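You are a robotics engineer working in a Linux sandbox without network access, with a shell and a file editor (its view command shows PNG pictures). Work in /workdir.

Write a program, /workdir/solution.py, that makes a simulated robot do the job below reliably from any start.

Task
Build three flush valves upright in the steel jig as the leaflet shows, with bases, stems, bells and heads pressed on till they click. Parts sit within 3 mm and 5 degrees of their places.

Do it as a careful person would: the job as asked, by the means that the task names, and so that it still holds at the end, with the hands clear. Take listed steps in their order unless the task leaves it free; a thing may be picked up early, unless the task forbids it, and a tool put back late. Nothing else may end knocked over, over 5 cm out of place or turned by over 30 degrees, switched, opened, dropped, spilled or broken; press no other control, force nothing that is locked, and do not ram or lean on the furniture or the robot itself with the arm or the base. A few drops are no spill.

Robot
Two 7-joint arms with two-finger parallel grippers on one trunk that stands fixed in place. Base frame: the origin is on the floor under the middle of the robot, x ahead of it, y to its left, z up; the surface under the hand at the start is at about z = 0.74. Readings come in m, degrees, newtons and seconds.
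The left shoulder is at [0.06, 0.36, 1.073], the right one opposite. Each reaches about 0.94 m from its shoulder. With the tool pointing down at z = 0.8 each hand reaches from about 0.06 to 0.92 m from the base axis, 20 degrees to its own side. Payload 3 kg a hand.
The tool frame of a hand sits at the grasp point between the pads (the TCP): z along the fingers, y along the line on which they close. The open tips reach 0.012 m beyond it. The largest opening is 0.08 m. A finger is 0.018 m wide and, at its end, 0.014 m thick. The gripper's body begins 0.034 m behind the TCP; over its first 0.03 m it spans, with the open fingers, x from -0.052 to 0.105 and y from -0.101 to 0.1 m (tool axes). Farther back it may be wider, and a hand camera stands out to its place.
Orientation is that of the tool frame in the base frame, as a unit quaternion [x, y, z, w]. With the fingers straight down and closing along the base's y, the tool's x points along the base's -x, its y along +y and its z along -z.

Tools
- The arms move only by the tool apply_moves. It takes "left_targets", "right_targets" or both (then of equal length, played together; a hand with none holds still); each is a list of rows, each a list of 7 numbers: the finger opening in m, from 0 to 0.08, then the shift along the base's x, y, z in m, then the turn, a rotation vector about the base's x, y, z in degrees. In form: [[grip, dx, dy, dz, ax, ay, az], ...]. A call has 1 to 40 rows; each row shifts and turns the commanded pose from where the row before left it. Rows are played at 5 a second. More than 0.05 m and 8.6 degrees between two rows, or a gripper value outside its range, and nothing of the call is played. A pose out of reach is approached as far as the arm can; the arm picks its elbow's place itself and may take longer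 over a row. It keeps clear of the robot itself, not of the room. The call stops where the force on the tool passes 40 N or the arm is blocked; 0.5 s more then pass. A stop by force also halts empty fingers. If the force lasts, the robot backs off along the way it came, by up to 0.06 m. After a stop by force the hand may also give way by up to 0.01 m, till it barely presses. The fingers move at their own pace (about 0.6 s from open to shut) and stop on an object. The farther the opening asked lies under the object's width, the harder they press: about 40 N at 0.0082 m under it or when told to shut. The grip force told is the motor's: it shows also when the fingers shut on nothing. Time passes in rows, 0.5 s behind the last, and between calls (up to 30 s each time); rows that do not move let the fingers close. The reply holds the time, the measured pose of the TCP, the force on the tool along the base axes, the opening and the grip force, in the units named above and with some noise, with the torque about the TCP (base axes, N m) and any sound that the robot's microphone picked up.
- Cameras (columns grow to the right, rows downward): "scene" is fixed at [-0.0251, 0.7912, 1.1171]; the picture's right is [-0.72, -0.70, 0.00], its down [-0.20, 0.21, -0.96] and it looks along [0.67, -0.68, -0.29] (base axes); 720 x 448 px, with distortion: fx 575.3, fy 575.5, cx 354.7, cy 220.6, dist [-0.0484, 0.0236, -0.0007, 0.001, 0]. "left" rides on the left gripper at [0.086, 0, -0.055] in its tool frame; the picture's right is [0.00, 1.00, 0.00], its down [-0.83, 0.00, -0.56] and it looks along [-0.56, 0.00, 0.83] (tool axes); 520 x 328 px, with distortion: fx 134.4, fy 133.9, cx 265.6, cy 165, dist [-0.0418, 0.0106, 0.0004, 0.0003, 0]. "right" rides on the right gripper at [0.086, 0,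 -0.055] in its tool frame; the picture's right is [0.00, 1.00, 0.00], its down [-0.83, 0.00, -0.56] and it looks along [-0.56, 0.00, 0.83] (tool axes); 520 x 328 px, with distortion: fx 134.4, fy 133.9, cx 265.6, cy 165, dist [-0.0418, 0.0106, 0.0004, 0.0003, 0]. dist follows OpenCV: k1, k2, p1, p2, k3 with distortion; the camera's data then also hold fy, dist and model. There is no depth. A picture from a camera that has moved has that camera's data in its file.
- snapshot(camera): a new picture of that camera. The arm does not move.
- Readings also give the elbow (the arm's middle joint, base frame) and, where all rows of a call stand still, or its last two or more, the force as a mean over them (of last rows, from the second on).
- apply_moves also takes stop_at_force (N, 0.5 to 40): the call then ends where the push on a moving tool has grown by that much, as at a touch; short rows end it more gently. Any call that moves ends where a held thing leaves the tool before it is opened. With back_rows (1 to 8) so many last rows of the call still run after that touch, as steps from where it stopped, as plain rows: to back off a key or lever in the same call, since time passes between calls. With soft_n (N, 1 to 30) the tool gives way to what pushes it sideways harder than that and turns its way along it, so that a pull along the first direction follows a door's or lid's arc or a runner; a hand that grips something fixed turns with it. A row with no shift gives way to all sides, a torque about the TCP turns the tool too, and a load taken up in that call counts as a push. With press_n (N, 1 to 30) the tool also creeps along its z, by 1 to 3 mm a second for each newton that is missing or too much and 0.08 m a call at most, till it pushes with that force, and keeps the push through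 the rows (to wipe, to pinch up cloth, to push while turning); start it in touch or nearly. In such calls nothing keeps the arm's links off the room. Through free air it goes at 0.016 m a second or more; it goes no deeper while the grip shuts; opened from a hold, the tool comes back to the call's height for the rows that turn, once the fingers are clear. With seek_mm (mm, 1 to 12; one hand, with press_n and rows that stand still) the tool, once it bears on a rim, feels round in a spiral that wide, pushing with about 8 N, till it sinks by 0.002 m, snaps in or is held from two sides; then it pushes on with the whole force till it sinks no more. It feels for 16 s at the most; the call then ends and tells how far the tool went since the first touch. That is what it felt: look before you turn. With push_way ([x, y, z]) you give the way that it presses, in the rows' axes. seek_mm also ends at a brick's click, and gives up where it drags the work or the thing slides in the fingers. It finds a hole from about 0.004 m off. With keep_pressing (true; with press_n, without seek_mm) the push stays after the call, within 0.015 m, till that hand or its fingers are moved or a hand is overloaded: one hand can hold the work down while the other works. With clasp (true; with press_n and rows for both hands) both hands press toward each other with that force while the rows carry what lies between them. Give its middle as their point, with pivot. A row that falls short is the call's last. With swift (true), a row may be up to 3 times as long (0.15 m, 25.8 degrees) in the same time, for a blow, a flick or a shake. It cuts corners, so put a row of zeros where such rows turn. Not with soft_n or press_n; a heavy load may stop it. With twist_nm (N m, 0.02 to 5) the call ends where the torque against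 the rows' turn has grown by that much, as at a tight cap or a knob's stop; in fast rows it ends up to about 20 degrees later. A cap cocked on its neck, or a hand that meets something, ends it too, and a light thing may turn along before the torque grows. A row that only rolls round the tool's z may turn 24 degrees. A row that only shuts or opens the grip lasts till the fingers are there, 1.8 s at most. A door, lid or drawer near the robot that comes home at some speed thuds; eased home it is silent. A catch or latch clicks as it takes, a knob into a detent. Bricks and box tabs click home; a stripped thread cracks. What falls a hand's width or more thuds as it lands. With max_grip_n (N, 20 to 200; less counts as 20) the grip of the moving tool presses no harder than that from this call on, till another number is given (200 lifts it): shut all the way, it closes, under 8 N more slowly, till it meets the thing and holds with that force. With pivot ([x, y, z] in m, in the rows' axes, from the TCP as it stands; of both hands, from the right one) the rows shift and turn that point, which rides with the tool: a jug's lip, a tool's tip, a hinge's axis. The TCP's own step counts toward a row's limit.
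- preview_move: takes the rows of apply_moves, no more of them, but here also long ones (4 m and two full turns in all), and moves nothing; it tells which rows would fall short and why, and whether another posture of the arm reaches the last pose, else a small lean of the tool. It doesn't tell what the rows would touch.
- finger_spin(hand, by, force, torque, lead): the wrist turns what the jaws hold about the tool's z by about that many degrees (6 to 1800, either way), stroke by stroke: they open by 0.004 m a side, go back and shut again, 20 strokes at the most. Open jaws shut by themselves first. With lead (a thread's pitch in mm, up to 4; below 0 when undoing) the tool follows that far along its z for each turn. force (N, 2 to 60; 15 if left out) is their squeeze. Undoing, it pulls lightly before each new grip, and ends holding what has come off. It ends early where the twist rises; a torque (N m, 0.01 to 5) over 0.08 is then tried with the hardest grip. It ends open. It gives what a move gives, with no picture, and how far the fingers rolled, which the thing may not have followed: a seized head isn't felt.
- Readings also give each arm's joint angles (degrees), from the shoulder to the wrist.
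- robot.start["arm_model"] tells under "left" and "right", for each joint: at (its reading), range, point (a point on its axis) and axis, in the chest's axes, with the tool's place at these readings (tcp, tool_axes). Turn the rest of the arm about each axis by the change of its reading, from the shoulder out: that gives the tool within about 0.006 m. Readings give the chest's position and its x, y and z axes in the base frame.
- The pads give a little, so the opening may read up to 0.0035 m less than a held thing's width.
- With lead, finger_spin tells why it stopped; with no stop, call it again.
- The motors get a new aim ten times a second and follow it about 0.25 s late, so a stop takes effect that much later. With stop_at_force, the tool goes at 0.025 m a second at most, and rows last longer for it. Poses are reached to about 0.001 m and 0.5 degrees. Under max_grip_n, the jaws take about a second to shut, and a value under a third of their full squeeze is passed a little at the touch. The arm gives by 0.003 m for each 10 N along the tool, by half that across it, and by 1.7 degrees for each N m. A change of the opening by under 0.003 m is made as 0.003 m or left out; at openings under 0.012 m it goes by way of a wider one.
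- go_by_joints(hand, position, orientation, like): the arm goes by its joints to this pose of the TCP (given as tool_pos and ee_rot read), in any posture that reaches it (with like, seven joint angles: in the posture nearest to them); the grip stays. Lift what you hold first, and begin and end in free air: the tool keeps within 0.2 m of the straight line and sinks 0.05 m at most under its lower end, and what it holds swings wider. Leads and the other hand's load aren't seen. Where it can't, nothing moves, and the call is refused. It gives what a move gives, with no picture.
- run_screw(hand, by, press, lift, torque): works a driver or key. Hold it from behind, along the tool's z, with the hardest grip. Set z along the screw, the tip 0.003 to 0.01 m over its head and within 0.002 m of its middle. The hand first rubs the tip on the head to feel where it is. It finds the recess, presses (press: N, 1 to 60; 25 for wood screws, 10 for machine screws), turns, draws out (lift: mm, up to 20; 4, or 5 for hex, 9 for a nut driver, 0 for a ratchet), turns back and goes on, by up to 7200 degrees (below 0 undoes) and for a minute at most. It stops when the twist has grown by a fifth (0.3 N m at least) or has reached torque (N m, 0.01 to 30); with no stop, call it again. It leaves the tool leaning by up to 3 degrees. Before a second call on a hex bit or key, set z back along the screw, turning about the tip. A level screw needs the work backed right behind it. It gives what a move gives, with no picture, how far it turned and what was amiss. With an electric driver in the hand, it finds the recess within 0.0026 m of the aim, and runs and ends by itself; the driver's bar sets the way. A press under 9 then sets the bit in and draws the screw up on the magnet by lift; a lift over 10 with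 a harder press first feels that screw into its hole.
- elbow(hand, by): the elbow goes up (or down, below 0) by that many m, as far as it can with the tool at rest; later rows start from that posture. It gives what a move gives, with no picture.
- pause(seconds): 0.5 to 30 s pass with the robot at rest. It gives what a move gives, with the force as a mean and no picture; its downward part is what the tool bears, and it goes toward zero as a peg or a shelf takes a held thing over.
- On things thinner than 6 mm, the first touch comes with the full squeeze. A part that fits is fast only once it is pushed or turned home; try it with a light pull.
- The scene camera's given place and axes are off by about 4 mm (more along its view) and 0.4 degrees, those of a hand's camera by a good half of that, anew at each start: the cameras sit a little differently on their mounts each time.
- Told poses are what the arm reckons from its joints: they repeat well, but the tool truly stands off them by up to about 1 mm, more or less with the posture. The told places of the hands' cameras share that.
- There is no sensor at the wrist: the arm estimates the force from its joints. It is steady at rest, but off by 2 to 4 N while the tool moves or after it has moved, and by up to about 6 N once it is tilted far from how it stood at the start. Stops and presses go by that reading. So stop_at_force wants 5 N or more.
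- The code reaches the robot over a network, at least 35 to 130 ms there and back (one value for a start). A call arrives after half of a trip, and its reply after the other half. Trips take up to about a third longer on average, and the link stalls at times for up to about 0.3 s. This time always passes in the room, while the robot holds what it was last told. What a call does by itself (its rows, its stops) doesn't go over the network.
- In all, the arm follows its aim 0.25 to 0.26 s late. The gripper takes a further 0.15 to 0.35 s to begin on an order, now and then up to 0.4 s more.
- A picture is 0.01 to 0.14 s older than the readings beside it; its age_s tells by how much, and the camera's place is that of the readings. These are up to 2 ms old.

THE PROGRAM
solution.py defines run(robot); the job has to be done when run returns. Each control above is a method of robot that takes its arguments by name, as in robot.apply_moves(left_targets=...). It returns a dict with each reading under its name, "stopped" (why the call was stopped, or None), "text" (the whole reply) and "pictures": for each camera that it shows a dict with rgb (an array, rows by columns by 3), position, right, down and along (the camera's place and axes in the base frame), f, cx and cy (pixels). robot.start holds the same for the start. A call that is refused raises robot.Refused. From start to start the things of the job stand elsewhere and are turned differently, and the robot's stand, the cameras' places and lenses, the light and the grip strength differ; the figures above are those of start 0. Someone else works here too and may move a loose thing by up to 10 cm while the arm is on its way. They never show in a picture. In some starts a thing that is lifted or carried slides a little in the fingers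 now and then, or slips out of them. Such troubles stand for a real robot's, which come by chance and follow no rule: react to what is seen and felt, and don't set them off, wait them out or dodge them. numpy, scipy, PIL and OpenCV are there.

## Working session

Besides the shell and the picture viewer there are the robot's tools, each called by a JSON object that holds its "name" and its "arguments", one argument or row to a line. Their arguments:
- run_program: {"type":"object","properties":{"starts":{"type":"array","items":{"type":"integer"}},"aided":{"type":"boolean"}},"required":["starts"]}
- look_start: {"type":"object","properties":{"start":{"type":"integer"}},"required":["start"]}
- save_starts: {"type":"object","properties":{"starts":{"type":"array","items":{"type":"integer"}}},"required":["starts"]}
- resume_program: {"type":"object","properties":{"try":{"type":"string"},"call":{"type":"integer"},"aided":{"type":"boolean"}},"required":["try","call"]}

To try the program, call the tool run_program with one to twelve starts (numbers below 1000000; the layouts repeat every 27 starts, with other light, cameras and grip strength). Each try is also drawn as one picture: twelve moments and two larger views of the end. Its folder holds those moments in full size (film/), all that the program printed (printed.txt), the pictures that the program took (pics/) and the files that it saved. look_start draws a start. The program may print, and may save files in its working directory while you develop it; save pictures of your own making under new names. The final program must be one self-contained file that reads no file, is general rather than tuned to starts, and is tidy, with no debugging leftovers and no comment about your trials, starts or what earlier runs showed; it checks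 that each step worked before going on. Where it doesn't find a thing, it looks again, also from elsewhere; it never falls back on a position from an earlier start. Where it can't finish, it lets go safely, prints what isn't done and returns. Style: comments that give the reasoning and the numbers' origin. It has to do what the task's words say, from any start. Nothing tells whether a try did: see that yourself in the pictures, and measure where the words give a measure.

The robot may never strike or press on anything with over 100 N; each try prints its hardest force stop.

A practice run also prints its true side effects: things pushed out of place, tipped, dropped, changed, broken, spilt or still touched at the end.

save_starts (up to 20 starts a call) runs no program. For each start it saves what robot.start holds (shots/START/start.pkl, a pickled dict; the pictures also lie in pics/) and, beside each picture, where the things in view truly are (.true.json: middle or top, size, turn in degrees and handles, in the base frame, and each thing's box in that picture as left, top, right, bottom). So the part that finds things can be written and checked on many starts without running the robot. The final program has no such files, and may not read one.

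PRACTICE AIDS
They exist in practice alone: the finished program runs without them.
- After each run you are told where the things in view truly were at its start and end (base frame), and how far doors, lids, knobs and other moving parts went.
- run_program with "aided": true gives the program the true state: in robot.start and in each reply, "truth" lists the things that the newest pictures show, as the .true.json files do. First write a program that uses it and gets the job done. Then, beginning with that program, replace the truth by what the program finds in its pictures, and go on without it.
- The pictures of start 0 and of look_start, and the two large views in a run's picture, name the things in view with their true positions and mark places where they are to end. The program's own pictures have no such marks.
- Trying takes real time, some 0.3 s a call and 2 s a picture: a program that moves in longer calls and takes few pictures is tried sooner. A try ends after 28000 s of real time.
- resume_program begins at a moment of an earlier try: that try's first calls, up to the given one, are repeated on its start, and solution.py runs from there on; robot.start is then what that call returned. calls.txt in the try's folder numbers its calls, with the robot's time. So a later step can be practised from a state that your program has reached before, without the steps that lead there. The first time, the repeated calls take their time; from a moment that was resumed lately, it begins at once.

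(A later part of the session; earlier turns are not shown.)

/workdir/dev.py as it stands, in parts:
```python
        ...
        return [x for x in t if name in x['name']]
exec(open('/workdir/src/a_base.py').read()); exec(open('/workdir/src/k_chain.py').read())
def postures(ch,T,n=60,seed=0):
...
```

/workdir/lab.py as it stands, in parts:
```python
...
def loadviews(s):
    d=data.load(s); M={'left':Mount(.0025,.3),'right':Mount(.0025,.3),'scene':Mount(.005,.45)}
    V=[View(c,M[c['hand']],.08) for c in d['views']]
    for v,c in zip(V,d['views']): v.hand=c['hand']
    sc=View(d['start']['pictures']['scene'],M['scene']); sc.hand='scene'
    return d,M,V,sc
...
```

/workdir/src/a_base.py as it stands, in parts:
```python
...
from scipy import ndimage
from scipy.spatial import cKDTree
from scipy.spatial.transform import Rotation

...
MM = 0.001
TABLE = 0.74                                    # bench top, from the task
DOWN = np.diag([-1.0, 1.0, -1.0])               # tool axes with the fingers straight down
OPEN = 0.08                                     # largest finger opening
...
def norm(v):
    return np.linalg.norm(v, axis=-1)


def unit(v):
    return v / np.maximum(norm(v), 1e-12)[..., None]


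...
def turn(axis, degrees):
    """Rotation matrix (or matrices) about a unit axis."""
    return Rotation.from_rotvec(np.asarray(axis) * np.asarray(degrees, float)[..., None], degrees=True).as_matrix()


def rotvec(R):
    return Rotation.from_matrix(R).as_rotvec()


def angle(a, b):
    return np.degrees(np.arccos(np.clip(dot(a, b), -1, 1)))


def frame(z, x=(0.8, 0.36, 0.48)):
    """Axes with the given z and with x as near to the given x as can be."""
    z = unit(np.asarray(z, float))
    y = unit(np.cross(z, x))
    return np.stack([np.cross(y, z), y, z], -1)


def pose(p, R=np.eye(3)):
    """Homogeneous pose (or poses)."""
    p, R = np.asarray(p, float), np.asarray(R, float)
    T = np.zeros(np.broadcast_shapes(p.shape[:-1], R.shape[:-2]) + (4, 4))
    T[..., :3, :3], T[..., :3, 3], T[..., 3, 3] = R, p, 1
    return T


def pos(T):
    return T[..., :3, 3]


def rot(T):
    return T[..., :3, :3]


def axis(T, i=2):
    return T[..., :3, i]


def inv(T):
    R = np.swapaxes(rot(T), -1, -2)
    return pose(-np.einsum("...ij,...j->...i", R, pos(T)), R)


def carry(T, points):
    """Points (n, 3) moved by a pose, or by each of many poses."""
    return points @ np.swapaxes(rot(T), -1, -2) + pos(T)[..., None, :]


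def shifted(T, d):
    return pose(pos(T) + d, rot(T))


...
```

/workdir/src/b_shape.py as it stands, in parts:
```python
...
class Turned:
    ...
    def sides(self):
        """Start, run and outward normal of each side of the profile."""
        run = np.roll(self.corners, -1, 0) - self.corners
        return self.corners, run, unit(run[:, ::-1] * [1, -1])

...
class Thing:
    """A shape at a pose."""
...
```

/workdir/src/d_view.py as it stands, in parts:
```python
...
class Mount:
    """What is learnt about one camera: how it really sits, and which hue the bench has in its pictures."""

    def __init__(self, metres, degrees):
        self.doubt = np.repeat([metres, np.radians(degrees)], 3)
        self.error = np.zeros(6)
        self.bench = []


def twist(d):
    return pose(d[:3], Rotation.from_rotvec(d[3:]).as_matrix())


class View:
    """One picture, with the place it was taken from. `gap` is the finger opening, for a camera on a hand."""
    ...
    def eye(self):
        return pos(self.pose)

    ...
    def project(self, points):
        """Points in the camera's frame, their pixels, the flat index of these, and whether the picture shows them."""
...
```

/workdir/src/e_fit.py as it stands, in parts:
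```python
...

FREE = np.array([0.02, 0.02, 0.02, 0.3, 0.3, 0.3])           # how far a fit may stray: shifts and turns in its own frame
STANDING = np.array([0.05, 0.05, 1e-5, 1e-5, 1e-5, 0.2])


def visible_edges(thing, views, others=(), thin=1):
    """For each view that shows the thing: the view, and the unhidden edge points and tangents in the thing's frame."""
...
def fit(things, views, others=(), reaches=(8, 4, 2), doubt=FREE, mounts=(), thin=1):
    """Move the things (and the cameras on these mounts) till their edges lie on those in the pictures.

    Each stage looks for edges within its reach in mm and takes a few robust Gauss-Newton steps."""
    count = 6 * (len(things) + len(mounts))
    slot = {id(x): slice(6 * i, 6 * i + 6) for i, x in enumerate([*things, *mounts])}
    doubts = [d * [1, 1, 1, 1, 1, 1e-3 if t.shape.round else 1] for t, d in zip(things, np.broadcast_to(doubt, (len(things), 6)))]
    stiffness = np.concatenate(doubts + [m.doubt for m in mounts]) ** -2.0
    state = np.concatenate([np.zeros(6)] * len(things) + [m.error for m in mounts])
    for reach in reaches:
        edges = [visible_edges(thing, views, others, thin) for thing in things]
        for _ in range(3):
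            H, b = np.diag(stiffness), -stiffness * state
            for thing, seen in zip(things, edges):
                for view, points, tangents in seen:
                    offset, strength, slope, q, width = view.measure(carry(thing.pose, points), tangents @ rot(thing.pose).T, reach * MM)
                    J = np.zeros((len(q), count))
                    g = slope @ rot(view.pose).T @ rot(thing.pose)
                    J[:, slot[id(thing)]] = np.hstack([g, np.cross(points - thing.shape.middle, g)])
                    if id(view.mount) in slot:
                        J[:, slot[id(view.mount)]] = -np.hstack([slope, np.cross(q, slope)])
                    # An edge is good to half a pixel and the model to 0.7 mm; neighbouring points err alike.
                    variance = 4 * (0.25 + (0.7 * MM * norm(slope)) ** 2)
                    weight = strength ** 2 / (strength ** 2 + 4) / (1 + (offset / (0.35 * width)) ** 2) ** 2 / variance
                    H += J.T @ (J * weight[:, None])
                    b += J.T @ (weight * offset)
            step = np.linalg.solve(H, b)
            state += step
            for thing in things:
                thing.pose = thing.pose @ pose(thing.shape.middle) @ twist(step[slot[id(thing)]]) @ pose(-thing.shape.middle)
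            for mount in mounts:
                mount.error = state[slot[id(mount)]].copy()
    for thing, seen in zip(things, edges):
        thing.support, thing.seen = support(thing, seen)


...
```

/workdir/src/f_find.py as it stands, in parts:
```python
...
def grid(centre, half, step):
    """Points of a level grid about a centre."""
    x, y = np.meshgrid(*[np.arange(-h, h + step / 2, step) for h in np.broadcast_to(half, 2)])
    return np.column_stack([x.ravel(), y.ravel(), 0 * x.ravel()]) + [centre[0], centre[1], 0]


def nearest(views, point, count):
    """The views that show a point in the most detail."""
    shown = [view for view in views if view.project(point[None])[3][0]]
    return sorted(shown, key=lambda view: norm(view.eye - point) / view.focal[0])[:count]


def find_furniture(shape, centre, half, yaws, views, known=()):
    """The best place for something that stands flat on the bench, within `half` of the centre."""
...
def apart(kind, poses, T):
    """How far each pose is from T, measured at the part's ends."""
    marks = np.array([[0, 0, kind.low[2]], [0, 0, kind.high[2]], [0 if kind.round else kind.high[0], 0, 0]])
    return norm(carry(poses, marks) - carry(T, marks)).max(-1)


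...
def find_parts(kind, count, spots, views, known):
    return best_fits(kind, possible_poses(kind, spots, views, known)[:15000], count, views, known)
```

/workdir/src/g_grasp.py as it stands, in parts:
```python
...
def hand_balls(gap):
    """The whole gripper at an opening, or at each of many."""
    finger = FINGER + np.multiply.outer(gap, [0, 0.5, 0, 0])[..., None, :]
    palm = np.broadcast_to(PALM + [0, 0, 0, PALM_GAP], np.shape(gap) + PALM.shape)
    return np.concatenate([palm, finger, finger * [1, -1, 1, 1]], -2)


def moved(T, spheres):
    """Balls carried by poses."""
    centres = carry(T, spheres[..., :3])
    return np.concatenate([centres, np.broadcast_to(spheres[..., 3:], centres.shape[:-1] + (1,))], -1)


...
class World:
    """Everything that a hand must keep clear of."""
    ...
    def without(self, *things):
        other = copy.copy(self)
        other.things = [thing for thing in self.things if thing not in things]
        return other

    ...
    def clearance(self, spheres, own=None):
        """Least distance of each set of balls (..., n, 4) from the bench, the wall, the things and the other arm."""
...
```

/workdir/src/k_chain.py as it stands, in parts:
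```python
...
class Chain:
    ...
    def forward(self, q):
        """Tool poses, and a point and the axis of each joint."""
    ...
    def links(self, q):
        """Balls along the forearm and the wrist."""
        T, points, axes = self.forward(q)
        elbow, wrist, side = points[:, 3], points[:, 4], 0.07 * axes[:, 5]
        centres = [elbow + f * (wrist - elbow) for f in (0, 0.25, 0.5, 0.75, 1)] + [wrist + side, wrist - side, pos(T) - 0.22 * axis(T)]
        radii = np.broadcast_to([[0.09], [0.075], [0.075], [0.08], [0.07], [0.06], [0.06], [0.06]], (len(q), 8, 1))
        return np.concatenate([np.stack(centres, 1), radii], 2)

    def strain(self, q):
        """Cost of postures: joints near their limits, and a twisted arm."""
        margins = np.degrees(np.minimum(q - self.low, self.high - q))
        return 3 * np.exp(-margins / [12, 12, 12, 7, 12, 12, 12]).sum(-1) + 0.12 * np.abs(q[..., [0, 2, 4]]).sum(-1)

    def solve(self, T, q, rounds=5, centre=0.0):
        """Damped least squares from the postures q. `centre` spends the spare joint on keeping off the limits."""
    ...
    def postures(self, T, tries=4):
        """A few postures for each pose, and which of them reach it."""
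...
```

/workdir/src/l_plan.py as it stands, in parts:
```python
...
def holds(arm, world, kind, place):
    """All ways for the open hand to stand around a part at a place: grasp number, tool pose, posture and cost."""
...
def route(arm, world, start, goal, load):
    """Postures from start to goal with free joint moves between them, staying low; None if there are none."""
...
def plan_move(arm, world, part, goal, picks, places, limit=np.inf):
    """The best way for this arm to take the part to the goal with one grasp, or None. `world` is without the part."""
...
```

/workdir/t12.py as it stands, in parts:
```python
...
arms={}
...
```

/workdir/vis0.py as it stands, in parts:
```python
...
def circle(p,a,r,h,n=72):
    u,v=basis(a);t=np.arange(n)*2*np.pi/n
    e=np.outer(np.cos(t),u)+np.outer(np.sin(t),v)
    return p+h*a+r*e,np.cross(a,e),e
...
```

```bash
cd /workdir
python - <<'E'
s=open('src/e_fit.py').read()
s=s.replace('''FREE = np.array([0.02, 0.02, 0.02, 0.3, 0.3, 0.3])           # how far a fit may stray: shifts and turns in its own frame
STANDING = np.array([0.05, 0.05, 1e-5, 1e-5, 1e-5, 0.2])
''','''def doubt_of(shifts, turns, axes=np.eye(3)):
    """How far a fit may stray, in mm and degrees along these axes, as the stiffness of a spring that holds it."""
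    both = np.kron(np.eye(2), axes)
    return both @ np.diag(np.r_[np.multiply(shifts, MM), np.radians(turns)] ** -2.0) @ both.T


FREE = doubt_of((20, 20, 20), (17, 17, 17))
STANDING = doubt_of((50, 50, 0.01), (0.001, 0.001, 12))
''')
a=s.index("    doubts = [d *"); b=s.index("    state = ")
s=s[:a]+'''    stiffness = block_diag(*np.broadcast_to(doubt, (len(things), 6, 6)), *[m.doubt for m in mounts])
'''+s[b:]
s=s.replace("H, b = np.diag(stiffness), -stiffness * state","H, b = stiffness.copy(), -stiffness @ state")
s=s.replace('''                    offset, strength, slope, q, width = view.measure(carry(thing.pose, points), tangents @ rot(thing.pose).T, reach * MM)
''','''                    points = carry(thing.pose, points)
                    offset, strength, slope, q, width = view.measure(points, tangents @ rot(thing.pose).T, reach * MM)
''')
s=s.replace('''                    g = slope @ rot(view.pose).T @ rot(thing.pose)
                    J[:, slot[id(thing)]] = np.hstack([g, np.cross(points - thing.shape.middle, g)])
''','''                    g = slope @ rot(view.pose).T
                    J[:, slot[id(thing)]] = np.hstack([g, np.cross(points - thing.middle, g)])
''')
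s=s.replace('''                    H += J.T @ (J * weight[:, None])
                    b += J.T @ (weight * offset)
''','''                    H += J.T @ (J * weight[:, None])
                    b += J.T @ (weight * offset)
''')
s=s.replace("thing.pose = thing.pose @ pose(thing.shape.middle) @ twist(step[slot[id(thing)]]) @ pose(-thing.shape.middle)","thing.pose = pose(thing.middle) @ twist(step[slot[id(thing)]]) @ pose(-thing.middle) @ thing.pose")
s=s.replace('''    for reach in reaches:
        edges =''','''    for reach in reaches:
        edges =''')
s=s.replace('''            step = np.linalg.solve(H, b)
''','''            for thing in things:
                if thing.shape.round:           # the pictures say nothing about a spin about its own axis
                    spin = np.r_[0, 0, 0, axis(thing.pose)]
                    H[slot[id(thing)], slot[id(thing)]] += 1e8 * np.outer(spin, spin)
            step = np.linalg.solve(H, b)
''')
s=s.replace("    both = np.kron(np.eye(2), axes)\n    return both @ np.diag(np.r_[np.multiply(shifts, MM), np.radians(turns)] ** -2.0) @ both.T","    frames = block_diag(axes, axes)\n    return frames @ np.diag(np.r_[np.multiply(shifts, MM), np.radians(turns)] ** -2.0) @ frames.T")
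open('src/e_fit.py','w').write(s)
s=open('src/d_view.py').read()
s=s.replace('''    def __init__(self, metres, degrees):
        self.doubt = np.repeat([metres, np.radians(degrees)], 3)''','''    def __init__(self, mm, degrees):
        self.doubt = doubt_of([mm] * 3, [degrees] * 3)''')
open('src/d_view.py','w').write(s)
s=open('src/a_base.py').read()
s=s.replace("from scipy.spatial import cKDTree","from scipy.linalg import block_diag\nfrom scipy.spatial import cKDTree")
open('src/a_base.py','w').write(s)
s=open('lab.py').read()
s=s.replace("Mount(.0025,.3)","Mount(2.5,.3)").replace("Mount(.005,.45)","Mount(5,.45)")
open('lab.py','w').write(s)
E
cat > src/m_arm.py <<'E'
# ---------------------------------------------------------------- moving an arm

class Trouble(Exception):
    """A step went wrong; the hand is to be freed and the scene looked at again."""


class Arm(Chain):
    """One arm: its readings, its camera and its moves."""

    def __init__(self, robot, side):
        super().__init__(robot.start["arm_model"][side], np.array(robot.start["chest position"]))
        self.robot, self.side, self.sign = robot, side, 1 if side == "left" else -1
        self.mount = Mount(2.5, 0.3)
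        self.grip, self.held = OPEN, None       # the opening asked for; the held part's shape and pose in the tool's frame
        self.read(robot.start)
        self.park = pose([0.3, 0.62 * self.sign, 1.16], DOWN)
        q, reached = self.postures(self.park[None], 12)
        self.home = min(q[reached], key=self.strain)

    def read(self, reply):
        def reading(name):
            return np.array(reply[f"{self.side}_{name}"])
        self.pose = pose(reading("tool_pos"), Rotation.from_quat(reading("ee_rot")).as_matrix())
        self.q, self.gap, self.force = np.radians(reading("joint angles")), reading("finger_gap"), reading("wrist_force")
        self.body = np.vstack([self.links(self.q[None])[0], moved(self.pose, hand_balls(self.gap))])
        return reply

    def bounds(self):
        middle = self.body[:, :3].mean(0)
        return middle, (norm(self.body[:, :3] - middle) + self.body[:, 3]).max()

    def distance(self, points, reach):
        return (cdist(points, self.body[:, :3]) - self.body[:, 3]).min(1)

    def load(self):
        """Balls of the hand and of what it holds, in the tool's frame."""
        hand = hand_balls(self.gap)
        return np.vstack([hand, moved(self.held.pose, self.held.shape.skin)]) if self.held else hand

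    def call(self, control, may_stop=False, **arguments):
        try:
            reply = self.read(control(**arguments))
        except self.robot.Refused as refusal:
            raise Trouble(f"move refused: {refusal}") from None
        stopped = reply["stopped"]
        if stopped and "left the tool" in stopped:
            self.held = None
            raise Trouble("the part slipped out")
        if stopped and not may_stop:
            raise Trouble(f"move stopped: {stopped}")
        return reply

    def rows(self, rows, **options):
        rows = [[float(self.grip), *map(float, row)] for row in rows]
        return self.call(self.robot.apply_moves, **{f"{self.side}_targets": rows}, **options)

    def line(self, T, step=0.02, **options):
        """Straight to a pose, `step` metres a row."""
        shift, turning = pos(T) - pos(self.pose), np.degrees(rotvec(rot(T) @ rot(self.pose).T))
        count = int(np.clip(np.ceil(max(norm(shift) / step, norm(turning) / 5)), 1, 40))
        return self.rows([np.r_[shift, turning] / count] * count, **options)

    def feel(self, T, newtons=9, step=0.005):
        """Slowly to a pose. Tells whether something stopped the hand on the way."""
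        return bool(self.line(T, step, stop_at_force=newtons, may_stop=True)["stopped"])

    def settle(self, T, point=np.zeros(3)):
        """Correct the last millimetre, till a point of the tool's frame is where the pose T has it."""
        for _ in range(3):
            error = carry(T, point[None])[0] - carry(self.pose, point[None])[0]
            if norm(error) < 0.4 * MM:
                break
            self.rows([np.r_[error, 0, 0, 0]])

    def fingers(self, opening):
        self.grip = float(np.clip(opening, 0, OPEN))
        self.rows(np.zeros((2, 6)))

    def hop(self, goal, T=None):
        """One move by joints; split where it would stray or sink more than the robot allows."""
        line = self.forward(np.linspace(self.q, goal, 21))[0]
        p = pos(line)
        if norm(p - np.linspace(p[0], p[-1], 21)).max() > 0.13 or p[:, 2].min() < p[[0, -1], 2].min() - 0.03:
            self.hop((self.q + goal) / 2)
        T = line[-1] if T is None else T
        self.call(self.robot.go_by_joints, hand=self.side, position=pos(T).tolist(),
                  orientation=Rotation.from_matrix(rot(T)).as_quat().tolist(), like=np.degrees(goal).tolist())

    def travel(self, world, goal, T):
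        """Through free air to the tool pose T in the posture `goal`."""
        stops = route(self, world, self.q, goal, self.load())
        if stops is None:
            raise Trouble("no free way for the arm")
        for q in stops[:-1]:
            self.hop(q)
        self.hop(goal, T)

    def look(self):
        reply = self.read(self.robot.snapshot(camera=self.side))
        return View(reply["pictures"][self.side], self.mount, self.gap)
E
sed -i 's/^from scipy.spatial.transform/from scipy.spatial.distance import cdist\nfrom scipy.spatial.transform/' src/a_base.py
cat > src/p_job.py <<'E'
# ---------------------------------------------------------------- the job

# For each kind, in mm: height of its foot above the bench when home, how far above that it is let go (the fingers
# reach no deeper), where on the way down it first meets its seat, and the squeeze (rubber is held lightly).
SEATS = {WASHER: (58, 7, 7, 3), BASE: (15.5, 0, 50, 20), SEAL: (70, 35, 35, 3), STEM: (69, 0, 6, 20), BELL: (91, 0, 218, 20), HEAD: (279.5, 0, 29, 20)}
CLICKING = (BASE, STEM, BELL, HEAD)

# Survey poses: x and y from the jig, yaw of the hand. Differing yaws let the fit tell a camera's own error from the scene.
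SURVEY = {"right": [(-0.2, -0.35, 0), (0, -0.55, 0), (0.15, -0.52, 90), (0.22, -0.33, 90), (0.22, -0.33, 170), (-0.05, -0.3, 60), (0.02, -0.32, 0),
                    (0.2, -0.42, 0), (0.15, -0.25, -60), (-0.1, -0.15, -90), (0.02, -0.1, 0)],
          "left": [(-0.08, 0.34, 0), (0.1, 0.34, 0), (0.05, 0.25, -90), (0.05, 0.2, 30), (-0.05, 0.05, 0)]}
FURNITURE = {"right": [(RIGHT_MAT, (-0.018, -0.32)), (LEAFLET, (0.165, 0)), (TRAY, (0.222, -0.66))], "left": [(LEFT_MAT, (-0.016, 0.32))]}


class Job:
    def __init__(self, robot):
        self.robot, self.world = robot, World()
        self.arms = self.world.arms = [Arm(robot, "left"), Arm(robot, "right")]
        self.loose, self.built, self.views = [], {}, []

    # ------------------------------------------------------------ looking

    def use(self, arm):
        """Park the other arm."""
        for other in self.arms:
            if other is not arm and norm(pos(other.pose) - pos(other.park)) > 0.02:
                other.travel(self.world, other.home, other.park)

    def look_from(self, arm, point, yaw, height=1.05):
        """A picture from above a point, or from as near as the arm gets. None if it can't get there."""
        reach = (point - arm.points[0]) * [1, 1, 0]
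        point = (arm.points[0] + reach * min(1, 0.76 / norm(reach))) * [1, 1, 0]
        T = pose(point + np.outer(height + np.arange(4) * 0.035, Z), turn(Z, yaw) @ DOWN)
        for T in T[self.world.clearance(moved(T, arm.load()), arm) > FREE_AIR]:
            q, reached = arm.postures(T[None], 10)
            q = q[reached][self.world.clearance(arm.links(q[reached]), arm) > FREE_AIR]
            for q in sorted(q, key=lambda q: arm.strain(q) + 0.4 * np.abs(q - arm.q).max())[:2]:
                if route(arm, self.world, arm.q, q, arm.load()):
                    arm.travel(self.world, q, T)
                    return arm.look()
        return None

    def survey(self):
        """Find the jig, the furniture and all parts, and learn how the hands' cameras sit."""
        world, start = self.world, self.robot.start
        views = [View(start["pictures"][arm.side], arm.mount, arm.gap) for arm in self.arms] + [View(start["pictures"]["scene"], Mount(5, 0.45))]
        for arm in self.arms:
            arm.line(shifted(arm.pose, (1.12 - pos(arm.pose)[2]) * Z))
        self.jig = find_furniture(JIG, (0.64, -0.04), 0.2, [0], views)
        middle = pos(self.jig.pose)
        world.things.append(self.jig)
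        world.wall = middle[0] + 0.46
        for arm in self.arms:
            world.floor = 1.01                  # nothing is known yet: stay above the leaflet and a standing stem
            self.use(arm)
            views = [view for x, y, yaw in SURVEY[arm.side] if (view := self.look_from(arm, middle + [x, y, 0], yaw))]
            world.floor = TABLE
            fit([self.jig], views, (), (6, 4, 3), STANDING, [arm.mount])
            for shape, at in FURNITURE[arm.side]:
                world.things.append(find_furniture(shape, middle[:2] + at, 0.05, [-4, 0, 4], nearest(views, middle + [*at, 0], 5), world.things))
            spots = self.spots(middle + [0.1, 0.35 * arm.sign, 0], 0.45)
            parts = []
            for kind in (BASE, SEAL, WASHER) if arm.side == "left" else (BELL, STEM, HEAD):
                parts += find_parts(kind, 3, spots, views, world.things + parts)
            world.things += parts
            self.loose += parts
            arm.views, arm.parts = views, parts
        world.things.append(Thing(CLOTH, next(t.pose for t in world.things if t.shape is TRAY)))
        for arm in self.arms[::-1]:
            self.use(arm)
            arm.views += [view for yaw in (-90, 10, 60) if (view := self.look_from(arm, middle + [0, 0.02 * arm.sign, 0], yaw * arm.sign, 0.91))]
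        things = [self.jig] + self.loose
        fit(things, [v for arm in self.arms for v in arm.views], world.things, (4, 3, 2, 2), [STANDING] + [FREE] * len(self.loose), [arm.mount for arm in self.arms], 2)
        self.views = [v for arm in self.arms for v in arm.views]

    def spots(self, centre, half):
        """Grid points on the bench, which reaches 0.24 m before the jig and 0.8 m to its sides."""
        spots = grid(centre, half, 0.007)
        x, y, _ = (spots - pos(self.jig.pose)).T
        return spots[(x > -0.25) & (x < 0.45) & (np.abs(y) < 0.8)]

    # ------------------------------------------------------------ taking and placing

    def seat(self, kind, socket):
        """Where a part belongs, with a head's loop pointing right along the jig."""
        return self.jig.pose @ pose(np.array([0, socket, SEATS[kind][0]]) * MM, turn(Z, -90))

    def take(self, plan):
        arm, part, pick = plan.arm, plan.part, plan.pick
        self.use(arm)
        arm.fingers(plan.opening)
        arm.travel(self.world, pick.empty.q, pick.empty.poses[-1])
        planned, views = part.pose, []
        resting = doubt_of((8, 8, 1), (1, 1, 8))
        stops = pick.empty.poses[:0:-1]
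        for T in stops + [shifted(pick.pose, 0.04 * unit(pos(stops[-1]) - pos(pick.pose)))]:
            if views:
                arm.line(part.pose @ inv(planned) @ T)
            views.append(arm.look())
            part.pose = planned
            fit([part], views, self.world.things, (6, 4, 3, 2), resting)
            note("seen", arm, part, views, planned)
            if part.support < 0.35 or apart(part.shape, part.pose, planned) > 0.008:
                part.pose = planned
                raise Trouble(f"the {part.shape.name} is not where it was")
        T = part.pose @ inv(planned) @ pick.pose
        arm.feel(T)
        if norm(pos(arm.pose) - pos(T)) > 0.004:
            raise Trouble("the fingers met something")
        arm.settle(T)
        arm.fingers(plan.width - SEATS[part.shape][3] * MM)
        arm.rows(np.zeros((2, 6)))
        note("grip", arm, part, T)
        if abs(arm.gap - plan.width + MM) > 0.004:
            raise Trouble(f"the fingers did not close on the {part.shape.name}")
        grip = inv(arm.pose) @ part.pose
        self.world.things.remove(part)
        self.loose.remove(part)
        arm.held = Thing(part.shape, grip)
        for T in pick.loaded.poses[1:]:
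            arm.line(shifted(T, pos(part.pose) - pos(planned)), 0.012)

    def aim(self, arm, goal):
        """The tool pose that brings the held part to the goal; a round part keeps its spin."""
        part = arm.pose @ arm.held.pose
        if arm.held.shape.round:
            goal = pose(pos(goal), frame(axis(goal), axis(part, 0)))
        return goal @ inv(arm.held.pose)

    def measure(self, arm, socket):
        """See how the part sits in the fingers, and where the socket's topmost part stands in the same picture."""
        view = arm.look()
        part = Thing(arm.held.shape, arm.pose @ arm.held.pose)
        before = part.pose
        fit([part], [view], self.world.things, (5, 4, 3, 2, 2), doubt_of((4, 0.7, 4), (1, 4, 1), rot(arm.pose)))
        arm.held.pose = inv(arm.pose) @ part.pose
        under = self.built.get(({SEAL: BASE, STEM: BASE, BELL: STEM, HEAD: STEM}.get(part.shape), socket), self.jig)
        seen = Thing(under.shape, under.pose)
        fit([seen], [view], self.world.without(under).things + [part], (3, 2, 2), doubt_of((1.5, 1.5, 0.1), (0.01, 0.01, 0.1)))
        note("held", arm, part, [view], before, seen, under)
        return seen

    def put(self, plan, socket):
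        arm, place, kind = plan.arm, plan.place, plan.part.shape
        _, lift, entry, _ = np.array(SEATS[kind]) * MM
        arm.travel(self.world, place.loaded.q, place.loaded.poses[-1])
        under = self.measure(arm, socket)
        seat = self.seat(kind, socket)
        at = carry(under.pose, np.array([[0, socket * MM * (under.shape is JIG), under.shape.high[2]]]))[0]
        seat = pose([*at[:2], pos(seat)[2]], rot(seat))
        T = self.aim(arm, seat)
        arm.line(shifted(T, (pos(arm.pose) - pos(T)) * Z))
        above = shifted(T, (entry + 0.005) * Z)
        arm.line(above, 0.01)
        arm.settle(above, pos(arm.held.pose))
        rest = arm.force
        note("above", arm, kind, seat)
        arm.feel(shifted(arm.pose, (pos(T)[2] - 0.003 - pos(arm.pose)[2]) * Z), 8, 0.005 if entry > 0.04 else 0.002)
        note("touch", arm, kind, seat)
        if kind in CLICKING:
            reply = arm.line(shifted(arm.pose, -0.03 * Z), 0.0012, stop_at_force=33, may_stop=True)
            note("press", arm, kind, seat, reply)
        for _ in range(3):
            push = (arm.force - rest)[2]
            if push < 4:
                break
            arm.rows([[0, 0, push * 0.4 * MM, 0, 0, 0]])
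        note("eased", arm, kind, seat)
        shift = pos(arm.pose) - pos(place.pose)
        arm.held = None
        arm.fingers(plan.opening)
        part = Thing(kind, seat)
        for T in place.empty.poses[1:]:
            arm.line(shifted(T, shift), 0.015)
        view = arm.look()
        fit([part], [view], self.world.things, (4, 3, 2), doubt_of((3, 3, 1), (2, 2, 8)))
        note("placed", arm, part, [view], seat)
        self.built[kind, socket] = part
        self.world.things.append(part)

    def direct(self, kind, goal, parts):
        """The best plan that takes one of these parts straight to the goal."""
        best = None
        for arm in self.arms:
            world = self.world.without()
            world.arms = []
            places = holds(arm, world.without(*parts), kind, goal)
            for part in parts if len(places.cost) else ():
                around = world.without(part)
                best = plan_move(arm, around, part, goal, holds(arm, around, kind, part.pose), places, best.cost if best else np.inf) or best
        return best

    def build(self):
        for kind in KINDS:
            for socket in SOCKETS[::-1] if kind in (WASHER, BASE, SEAL) else SOCKETS:
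                goal = shifted(self.seat(kind, socket), SEATS[kind][1] * MM * Z)
                plan = self.direct(kind, goal, [part for part in self.loose if part.shape is kind])
                note("plan", plan)
                self.take(plan)
                self.put(plan, socket)


def run(robot):
    job = Job(robot)
    job.survey()
    note("survey", job)
    job.build()
E
cat > devtail.py <<'E'
import time, pickle
np.set_printoptions(precision=1,suppress=True,linewidth=220)
DEV=SimpleNamespace(t0=time.time(),n=0,truth=[],clock=0,ims=[])
_read=Arm.read
def _r(self,reply):
    DEV.clock=reply.get('clock',0); t=reply.get('truth')
    if t: DEV.truth=t['things'] if isinstance(t,dict) else t
    DEV.reply=reply
    return _read(self,reply)
Arm.read=_r
def terr(t):
    c=[x for x in DEV.truth if t.shape.name in x['name']]
    if not c: return ''
    x=min(c,key=lambda x:norm(t.middle-x['centre'])); return 'err%s tilt %d'%((t.middle-x['centre'])*1e3,x['tilt'])
def draw(view,things,k=1.5):
    im=cv2.resize(view.rgb[:,:,::-1],None,fx=k,fy=k,interpolation=cv2.INTER_CUBIC)
    for t in things:
        for v,p,tg in visible_edges(t,[view],things):
            P=carry(t.pose,p);o,s,*_=view.measure(P,tg@rot(t.pose).T,2*MM)
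            for u,oo,ss in zip(view.project(P)[1],o,s):
                cv2.circle(im,tuple(np.round(((u+.5)*k-.5)*16).astype(int)),12,(0,255,0) if abs(oo)<1 and ss>1.2 else (0,0,255),-1,cv2.LINE_AA,4)
    return im
def save(tag,view,things):
    DEV.n+=1; cv2.imwrite('d%03d_%s.jpg'%(DEV.n,tag),draw(view,things)); return '#%d'%DEV.n
def delta(A,B,R=np.eye(3)): return np.r_[(pos(A)-pos(B))@R*1e3,np.degrees(rotvec(rot(A)@rot(B).T))@R]
def note(tag,*a):
    if tag=='survey':
        job=a[0]; out=[(t.shape.name,round(t.support,2)) for t in job.world.things[1:] if t.support<.55],len(job.loose),[arm.mount.error*[1e3,1e3,1e3,57,57,57] for arm in job.arms]
    elif tag=='plan':
        p=a[0]
        if p is None: out=('none',)
        else: T=GRASPS[p.part.shape].pose[p.n]; out='-----',p.part.shape.name,p.arm.side,'cost %.1f h%d pitch %d'%(p.cost,T[2,3]*1e3,-np.sign(T[2,0]+1e-9)*angle(-Z,axis(T))),pos(p.part.pose)*1e3,'real %d s'%(time.time()-DEV.t0)
    elif tag=='seen':
        arm,part,views,planned=a; out=save(tag,views[-1],[part]),'sup %.2f'%part.support,delta(part.pose,planned),terr(part)
    elif tag=='grip':
        arm,part,T=a; out='gap %.1f'%(arm.gap*1e3),DEV.reply[arm.side+'_finger_force'],delta(arm.pose,T),arm.force
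    elif tag=='held':
        arm,part,views,before,seen,under=a; out=save(tag,views[-1],[part,seen]),'sup %.2f'%part.support,delta(part.pose,before,rot(arm.pose)),terr(part),'| under %.2f'%seen.support,(seen.middle-under.middle)*1e3,terr(seen)
    elif tag in('above','touch','press','eased'):
        arm,kind,seat=a[:3]; P=arm.pose@arm.held.pose; out=(pos(P)-pos(seat))*1e3,'F',arm.force,[x for x in DEV.reply['text'].split('\n') if 'heard' in x],(DEV.reply['stopped'] or '')[:70]
    elif tag=='placed':
        arm,part,views,seat=a; out=save(tag,views[-1],[part]),'sup %.2f'%part.support,(pos(part.pose)-pos(seat))*1e3,'tilt %.1f'%angle(axis(part.pose),Z),terr(part)
    else: out=a
    print('%d'%DEV.clock,tag,*out,flush=True)
E
cat > build.py <<'E'
import glob,sys
text='\n\n'.join(open(f).read() for f in sorted(glob.glob('/workdir/src/*.py')))
if 'dev' in sys.argv: text+='\n\n'+open('/workdir/devtail.py').read()
else: text=''.join(l for l in text.splitlines(True) if not l.strip().startswith('note('))
compile(text,'solution.py','exec'); open('/workdir/solution.py','w').write(text); print(len(text.splitlines()),'lines')
E
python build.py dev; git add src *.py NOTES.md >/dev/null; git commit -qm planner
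```

```text
1344 lines
bash: git: command not found
bash: git: command not found
```

{"name": "run_program", "arguments": {
  "starts": [21],
  "aided": true
}}

```text
start 21: the program crashed; ended at 8 s after 5 calls; force stops 0; side effects: none; picture: runs/024_start21/film.png
truly, at the start (base frame, m): outlet washer middle [0.467, 0.327, 0.759], turned -90.0 degrees; disc seal middle [0.569, 0.327, 0.76], turned -90.0 degrees; outlet washer middle [0.467, 0.23, 0.759], turned -90.0 degrees; disc seal middle [0.569, 0.23, 0.76], turned -90.0 degrees; outlet washer middle [0.467, 0.133, 0.759], turned -90.0 degrees; disc seal middle [0.569, 0.133, 0.76], turned -90.0 degrees; outlet base middle [0.675, 0.327, 0.787], turned -90.0 degrees; overflow stem middle [0.681, -0.313, 0.866], turned -90.0 degrees; valve bell middle [0.443, -0.259, 0.779], turned -116.0 degrees; lifting head middle [0.455, -0.139, 0.754], turned 130.0 degrees; outlet base middle [0.675, 0.23, 0.787], turned -65.0 degrees; overflow stem middle [0.758, -0.382, 0.765], turned -167.0 degrees; valve bell middle [0.522, -0.409, 0.782], turned 83.0 degrees; lifting head middle [0.405, -0.397, 0.76], turned 158.0 degrees; outlet base middle [0.675, 0.133, 0.787], turned -40.0 degrees; overflow stem middle [0.681, -0.507, 0.866], turned -90.0 degrees
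truly, at the end (base frame, m): outlet washer middle [0.467, 0.327, 0.759], turned -90.0 degrees; disc seal middle [0.569, 0.327, 0.76], turned -90.0 degrees; outlet washer middle [0.467, 0.23, 0.759], turned -90.0 degrees; disc seal middle [0.569, 0.23, 0.76], turned -90.0 degrees; outlet washer middle [0.467, 0.133, 0.759], turned -90.0 degrees; disc seal middle [0.569, 0.133, 0.76], turned -90.0 degrees; outlet base middle [0.675, 0.327, 0.787], turned -90.0 degrees; overflow stem middle [0.681, -0.313, 0.866], turned -90.0 degrees; valve bell middle [0.443, -0.259, 0.779], turned -116.0 degrees; lifting head middle [0.455, -0.139, 0.754], turned 130.0 degrees; outlet base middle [0.675, 0.23, 0.787], turned -65.0 degrees; overflow stem middle [0.758, -0.382, 0.765], turned -167.0 degrees; valve bell middle [0.522, -0.409, 0.782], turned 83.0 degrees; lifting head middle [0.405, -0.397, 0.76], turned 158.0 degrees; outlet base middle [0.675, 0.133, 0.787], turned -40.0 degrees; overflow stem middle [0.681, -0.507, 0.866], turned -90.0 degrees
Traceback (most recent call last):
  File "solution.py", line 1296, in run
    job.survey()
    ~~~~~~~~~~^^
  File "solution.py", line 1147, in survey
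    views = [view for x, y, yaw in SURVEY[arm.side] if (view := self.look_from(arm, middle + [x, y, 0], yaw))]
                                                                ~~~~~~~~~~~~~~^^^^^^^^^^^^^^^^^^^^^^^^^^^^^^
  File "solution.py", line 1131, in look_from
    return arm.look()
           ~~~~~~~~^^
  File "solution.py", line 1088, in look
    reply = self.read(self.robot.snapshot(camera=self.side))
  File "solution.py", line 1309, in _r
    return _read(self,reply)
  File "solution.py", line 1012, in read
    self.pose = pose(reading("tool_pos"), Rotation.from_quat(reading("ee_rot")).as_matrix())
                     ~~~~~~~^^^^^^^^^^^^
  File "solution.py", line 1011, in reading
    return np.array(reply[f"{self.side}_{name}"])
                    ~~~~~^^^^^^^^^^^^^^^^^^^^^^^
KeyError: 'left_tool_pos'
```

```bash
cd /workdir; ls; wc -l src/*.py devtail.py; cat build.py; cat devtail.py
```

```text
__pycache__
build.py
corr0_left.npy
data.py
dev.py
devtail.py
geo.py
lab.py
lt.py
lt2.py
m1.py
mont.py
ortho.py
pics
rect.py
refine.py
runs
shots
solution.py
src
start0
t1.py
t10.py
t11.py
t12.py
t2.py
t3.py
t4.py
t5.py
t6.py
t7.py
t8.py
t9.py
tol.py
v
vis0.py
   94 src/a_base.py
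  147 src/b_shape.py
   56 src/c_parts.py
  135 src/d_view.py
   88 src/e_fit.py
  131 src/f_find.py
   94 src/g_grasp.py
   83 src/k_chain.py
  143 src/l_plan.py
  100 src/m_arm.py
  207 src/p_job.py
   44 devtail.py
 1322 total
import glob,sys
text='\n\n'.join(open(f).read() for f in sorted(glob.glob('/workdir/src/*.py')))
if 'dev' in sys.argv: text+='\n\n'+open('/workdir/devtail.py').read()
else: text=''.join(l for l in text.splitlines(True) if not l.strip().startswith('note('))
compile(text,'solution.py','exec'); open('/workdir/solution.py','w').write(text); print(len(text.splitlines()),'lines')
import time, pickle
np.set_printoptions(precision=1,suppress=True,linewidth=220)
DEV=SimpleNamespace(t0=time.time(),n=0,truth=[],clock=0,ims=[])
_read=Arm.read
def _r(self,reply):
    DEV.clock=reply.get('clock',0); t=reply.get('truth')
    if t: DEV.truth=t['things'] if isinstance(t,dict) else t
    DEV.reply=reply
    return _read(self,reply)
Arm.read=_r
def terr(t):
    c=[x for x in DEV.truth if t.shape.name in x['name']]
    if not c: return ''
    x=min(c,key=lambda x:norm(t.middle-x['centre'])); return 'err%s tilt %d'%((t.middle-x['centre'])*1e3,x['tilt'])
def draw(view,things,k=1.5):
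    im=cv2.resize(view.rgb[:,:,::-1],None,fx=k,fy=k,interpolation=cv2.INTER_CUBIC)
    for t in things:
        for v,p,tg in visible_edges(t,[view],things):
            P=carry(t.pose,p);o,s,*_=view.measure(P,tg@rot(t.pose).T,2*MM)
            for u,oo,ss in zip(view.project(P)[1],o,s):
                cv2.circle(im,tuple(np.round(((u+.5)*k-.5)*16).astype(int)),12,(0,255,0) if abs(oo)<1 and ss>1.2 else (0,0,255),-1,cv2.LINE_AA,4)
    return im
def save(tag,view,things):
    DEV.n+=1; cv2.imwrite('d%03d_%s.jpg'%(DEV.n,tag),draw(view,things)); return '#%d'%DEV.n
def delta(A,B,R=np.eye(3)): return np.r_[(pos(A)-pos(B))@R*1e3,np.degrees(rotvec(rot(A)@rot(B).T))@R]
def note(tag,*a):
    if tag=='survey':
        job=a[0]; out=[(t.shape.name,round(t.support,2)) for t in job.world.things[1:] if t.support<.55],len(job.loose),[arm.mount.error*[1e3,1e3,1e3,57,57,57] for arm in job.arms]
    elif tag=='plan':
        p=a[0]
        if p is None: out=('none',)
        else: T=GRASPS[p.part.shape].pose[p.n]; out='-----',p.part.shape.name,p.arm.side,'cost %.1f h%d pitch %d'%(p.cost,T[2,3]*1e3,-np.sign(T[2,0]+1e-9)*angle(-Z,axis(T))),pos(p.part.pose)*1e3,'real %d s'%(time.time()-DEV.t0)
    elif tag=='seen':
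        arm,part,views,planned=a; out=save(tag,views[-1],[part]),'sup %.2f'%part.support,delta(part.pose,planned),terr(part)
    elif tag=='grip':
        arm,part,T=a; out='gap %.1f'%(arm.gap*1e3),DEV.reply[arm.side+'_finger_force'],delta(arm.pose,T),arm.force
    elif tag=='held':
        arm,part,views,before,seen,under=a; out=save(tag,views[-1],[part,seen]),'sup %.2f'%part.support,delta(part.pose,before,rot(arm.pose)),terr(part),'| under %.2f'%seen.support,(seen.middle-under.middle)*1e3,terr(seen)
    elif tag in('above','touch','press','eased'):
        arm,kind,seat=a[:3]; P=arm.pose@arm.held.pose; out=(pos(P)-pos(seat))*1e3,'F',arm.force,[x for x in DEV.reply['text'].split('\n') if 'heard' in x],(DEV.reply['stopped'] or '')[:70]
    elif tag=='placed':
        arm,part,views,seat=a; out=save(tag,views[-1],[part]),'sup %.2f'%part.support,(pos(part.pose)-pos(seat))*1e3,'tilt %.1f'%angle(axis(part.pose),Z),terr(part)
    else: out=a
    print('%d'%DEV.clock,tag,*out,flush=True)
```

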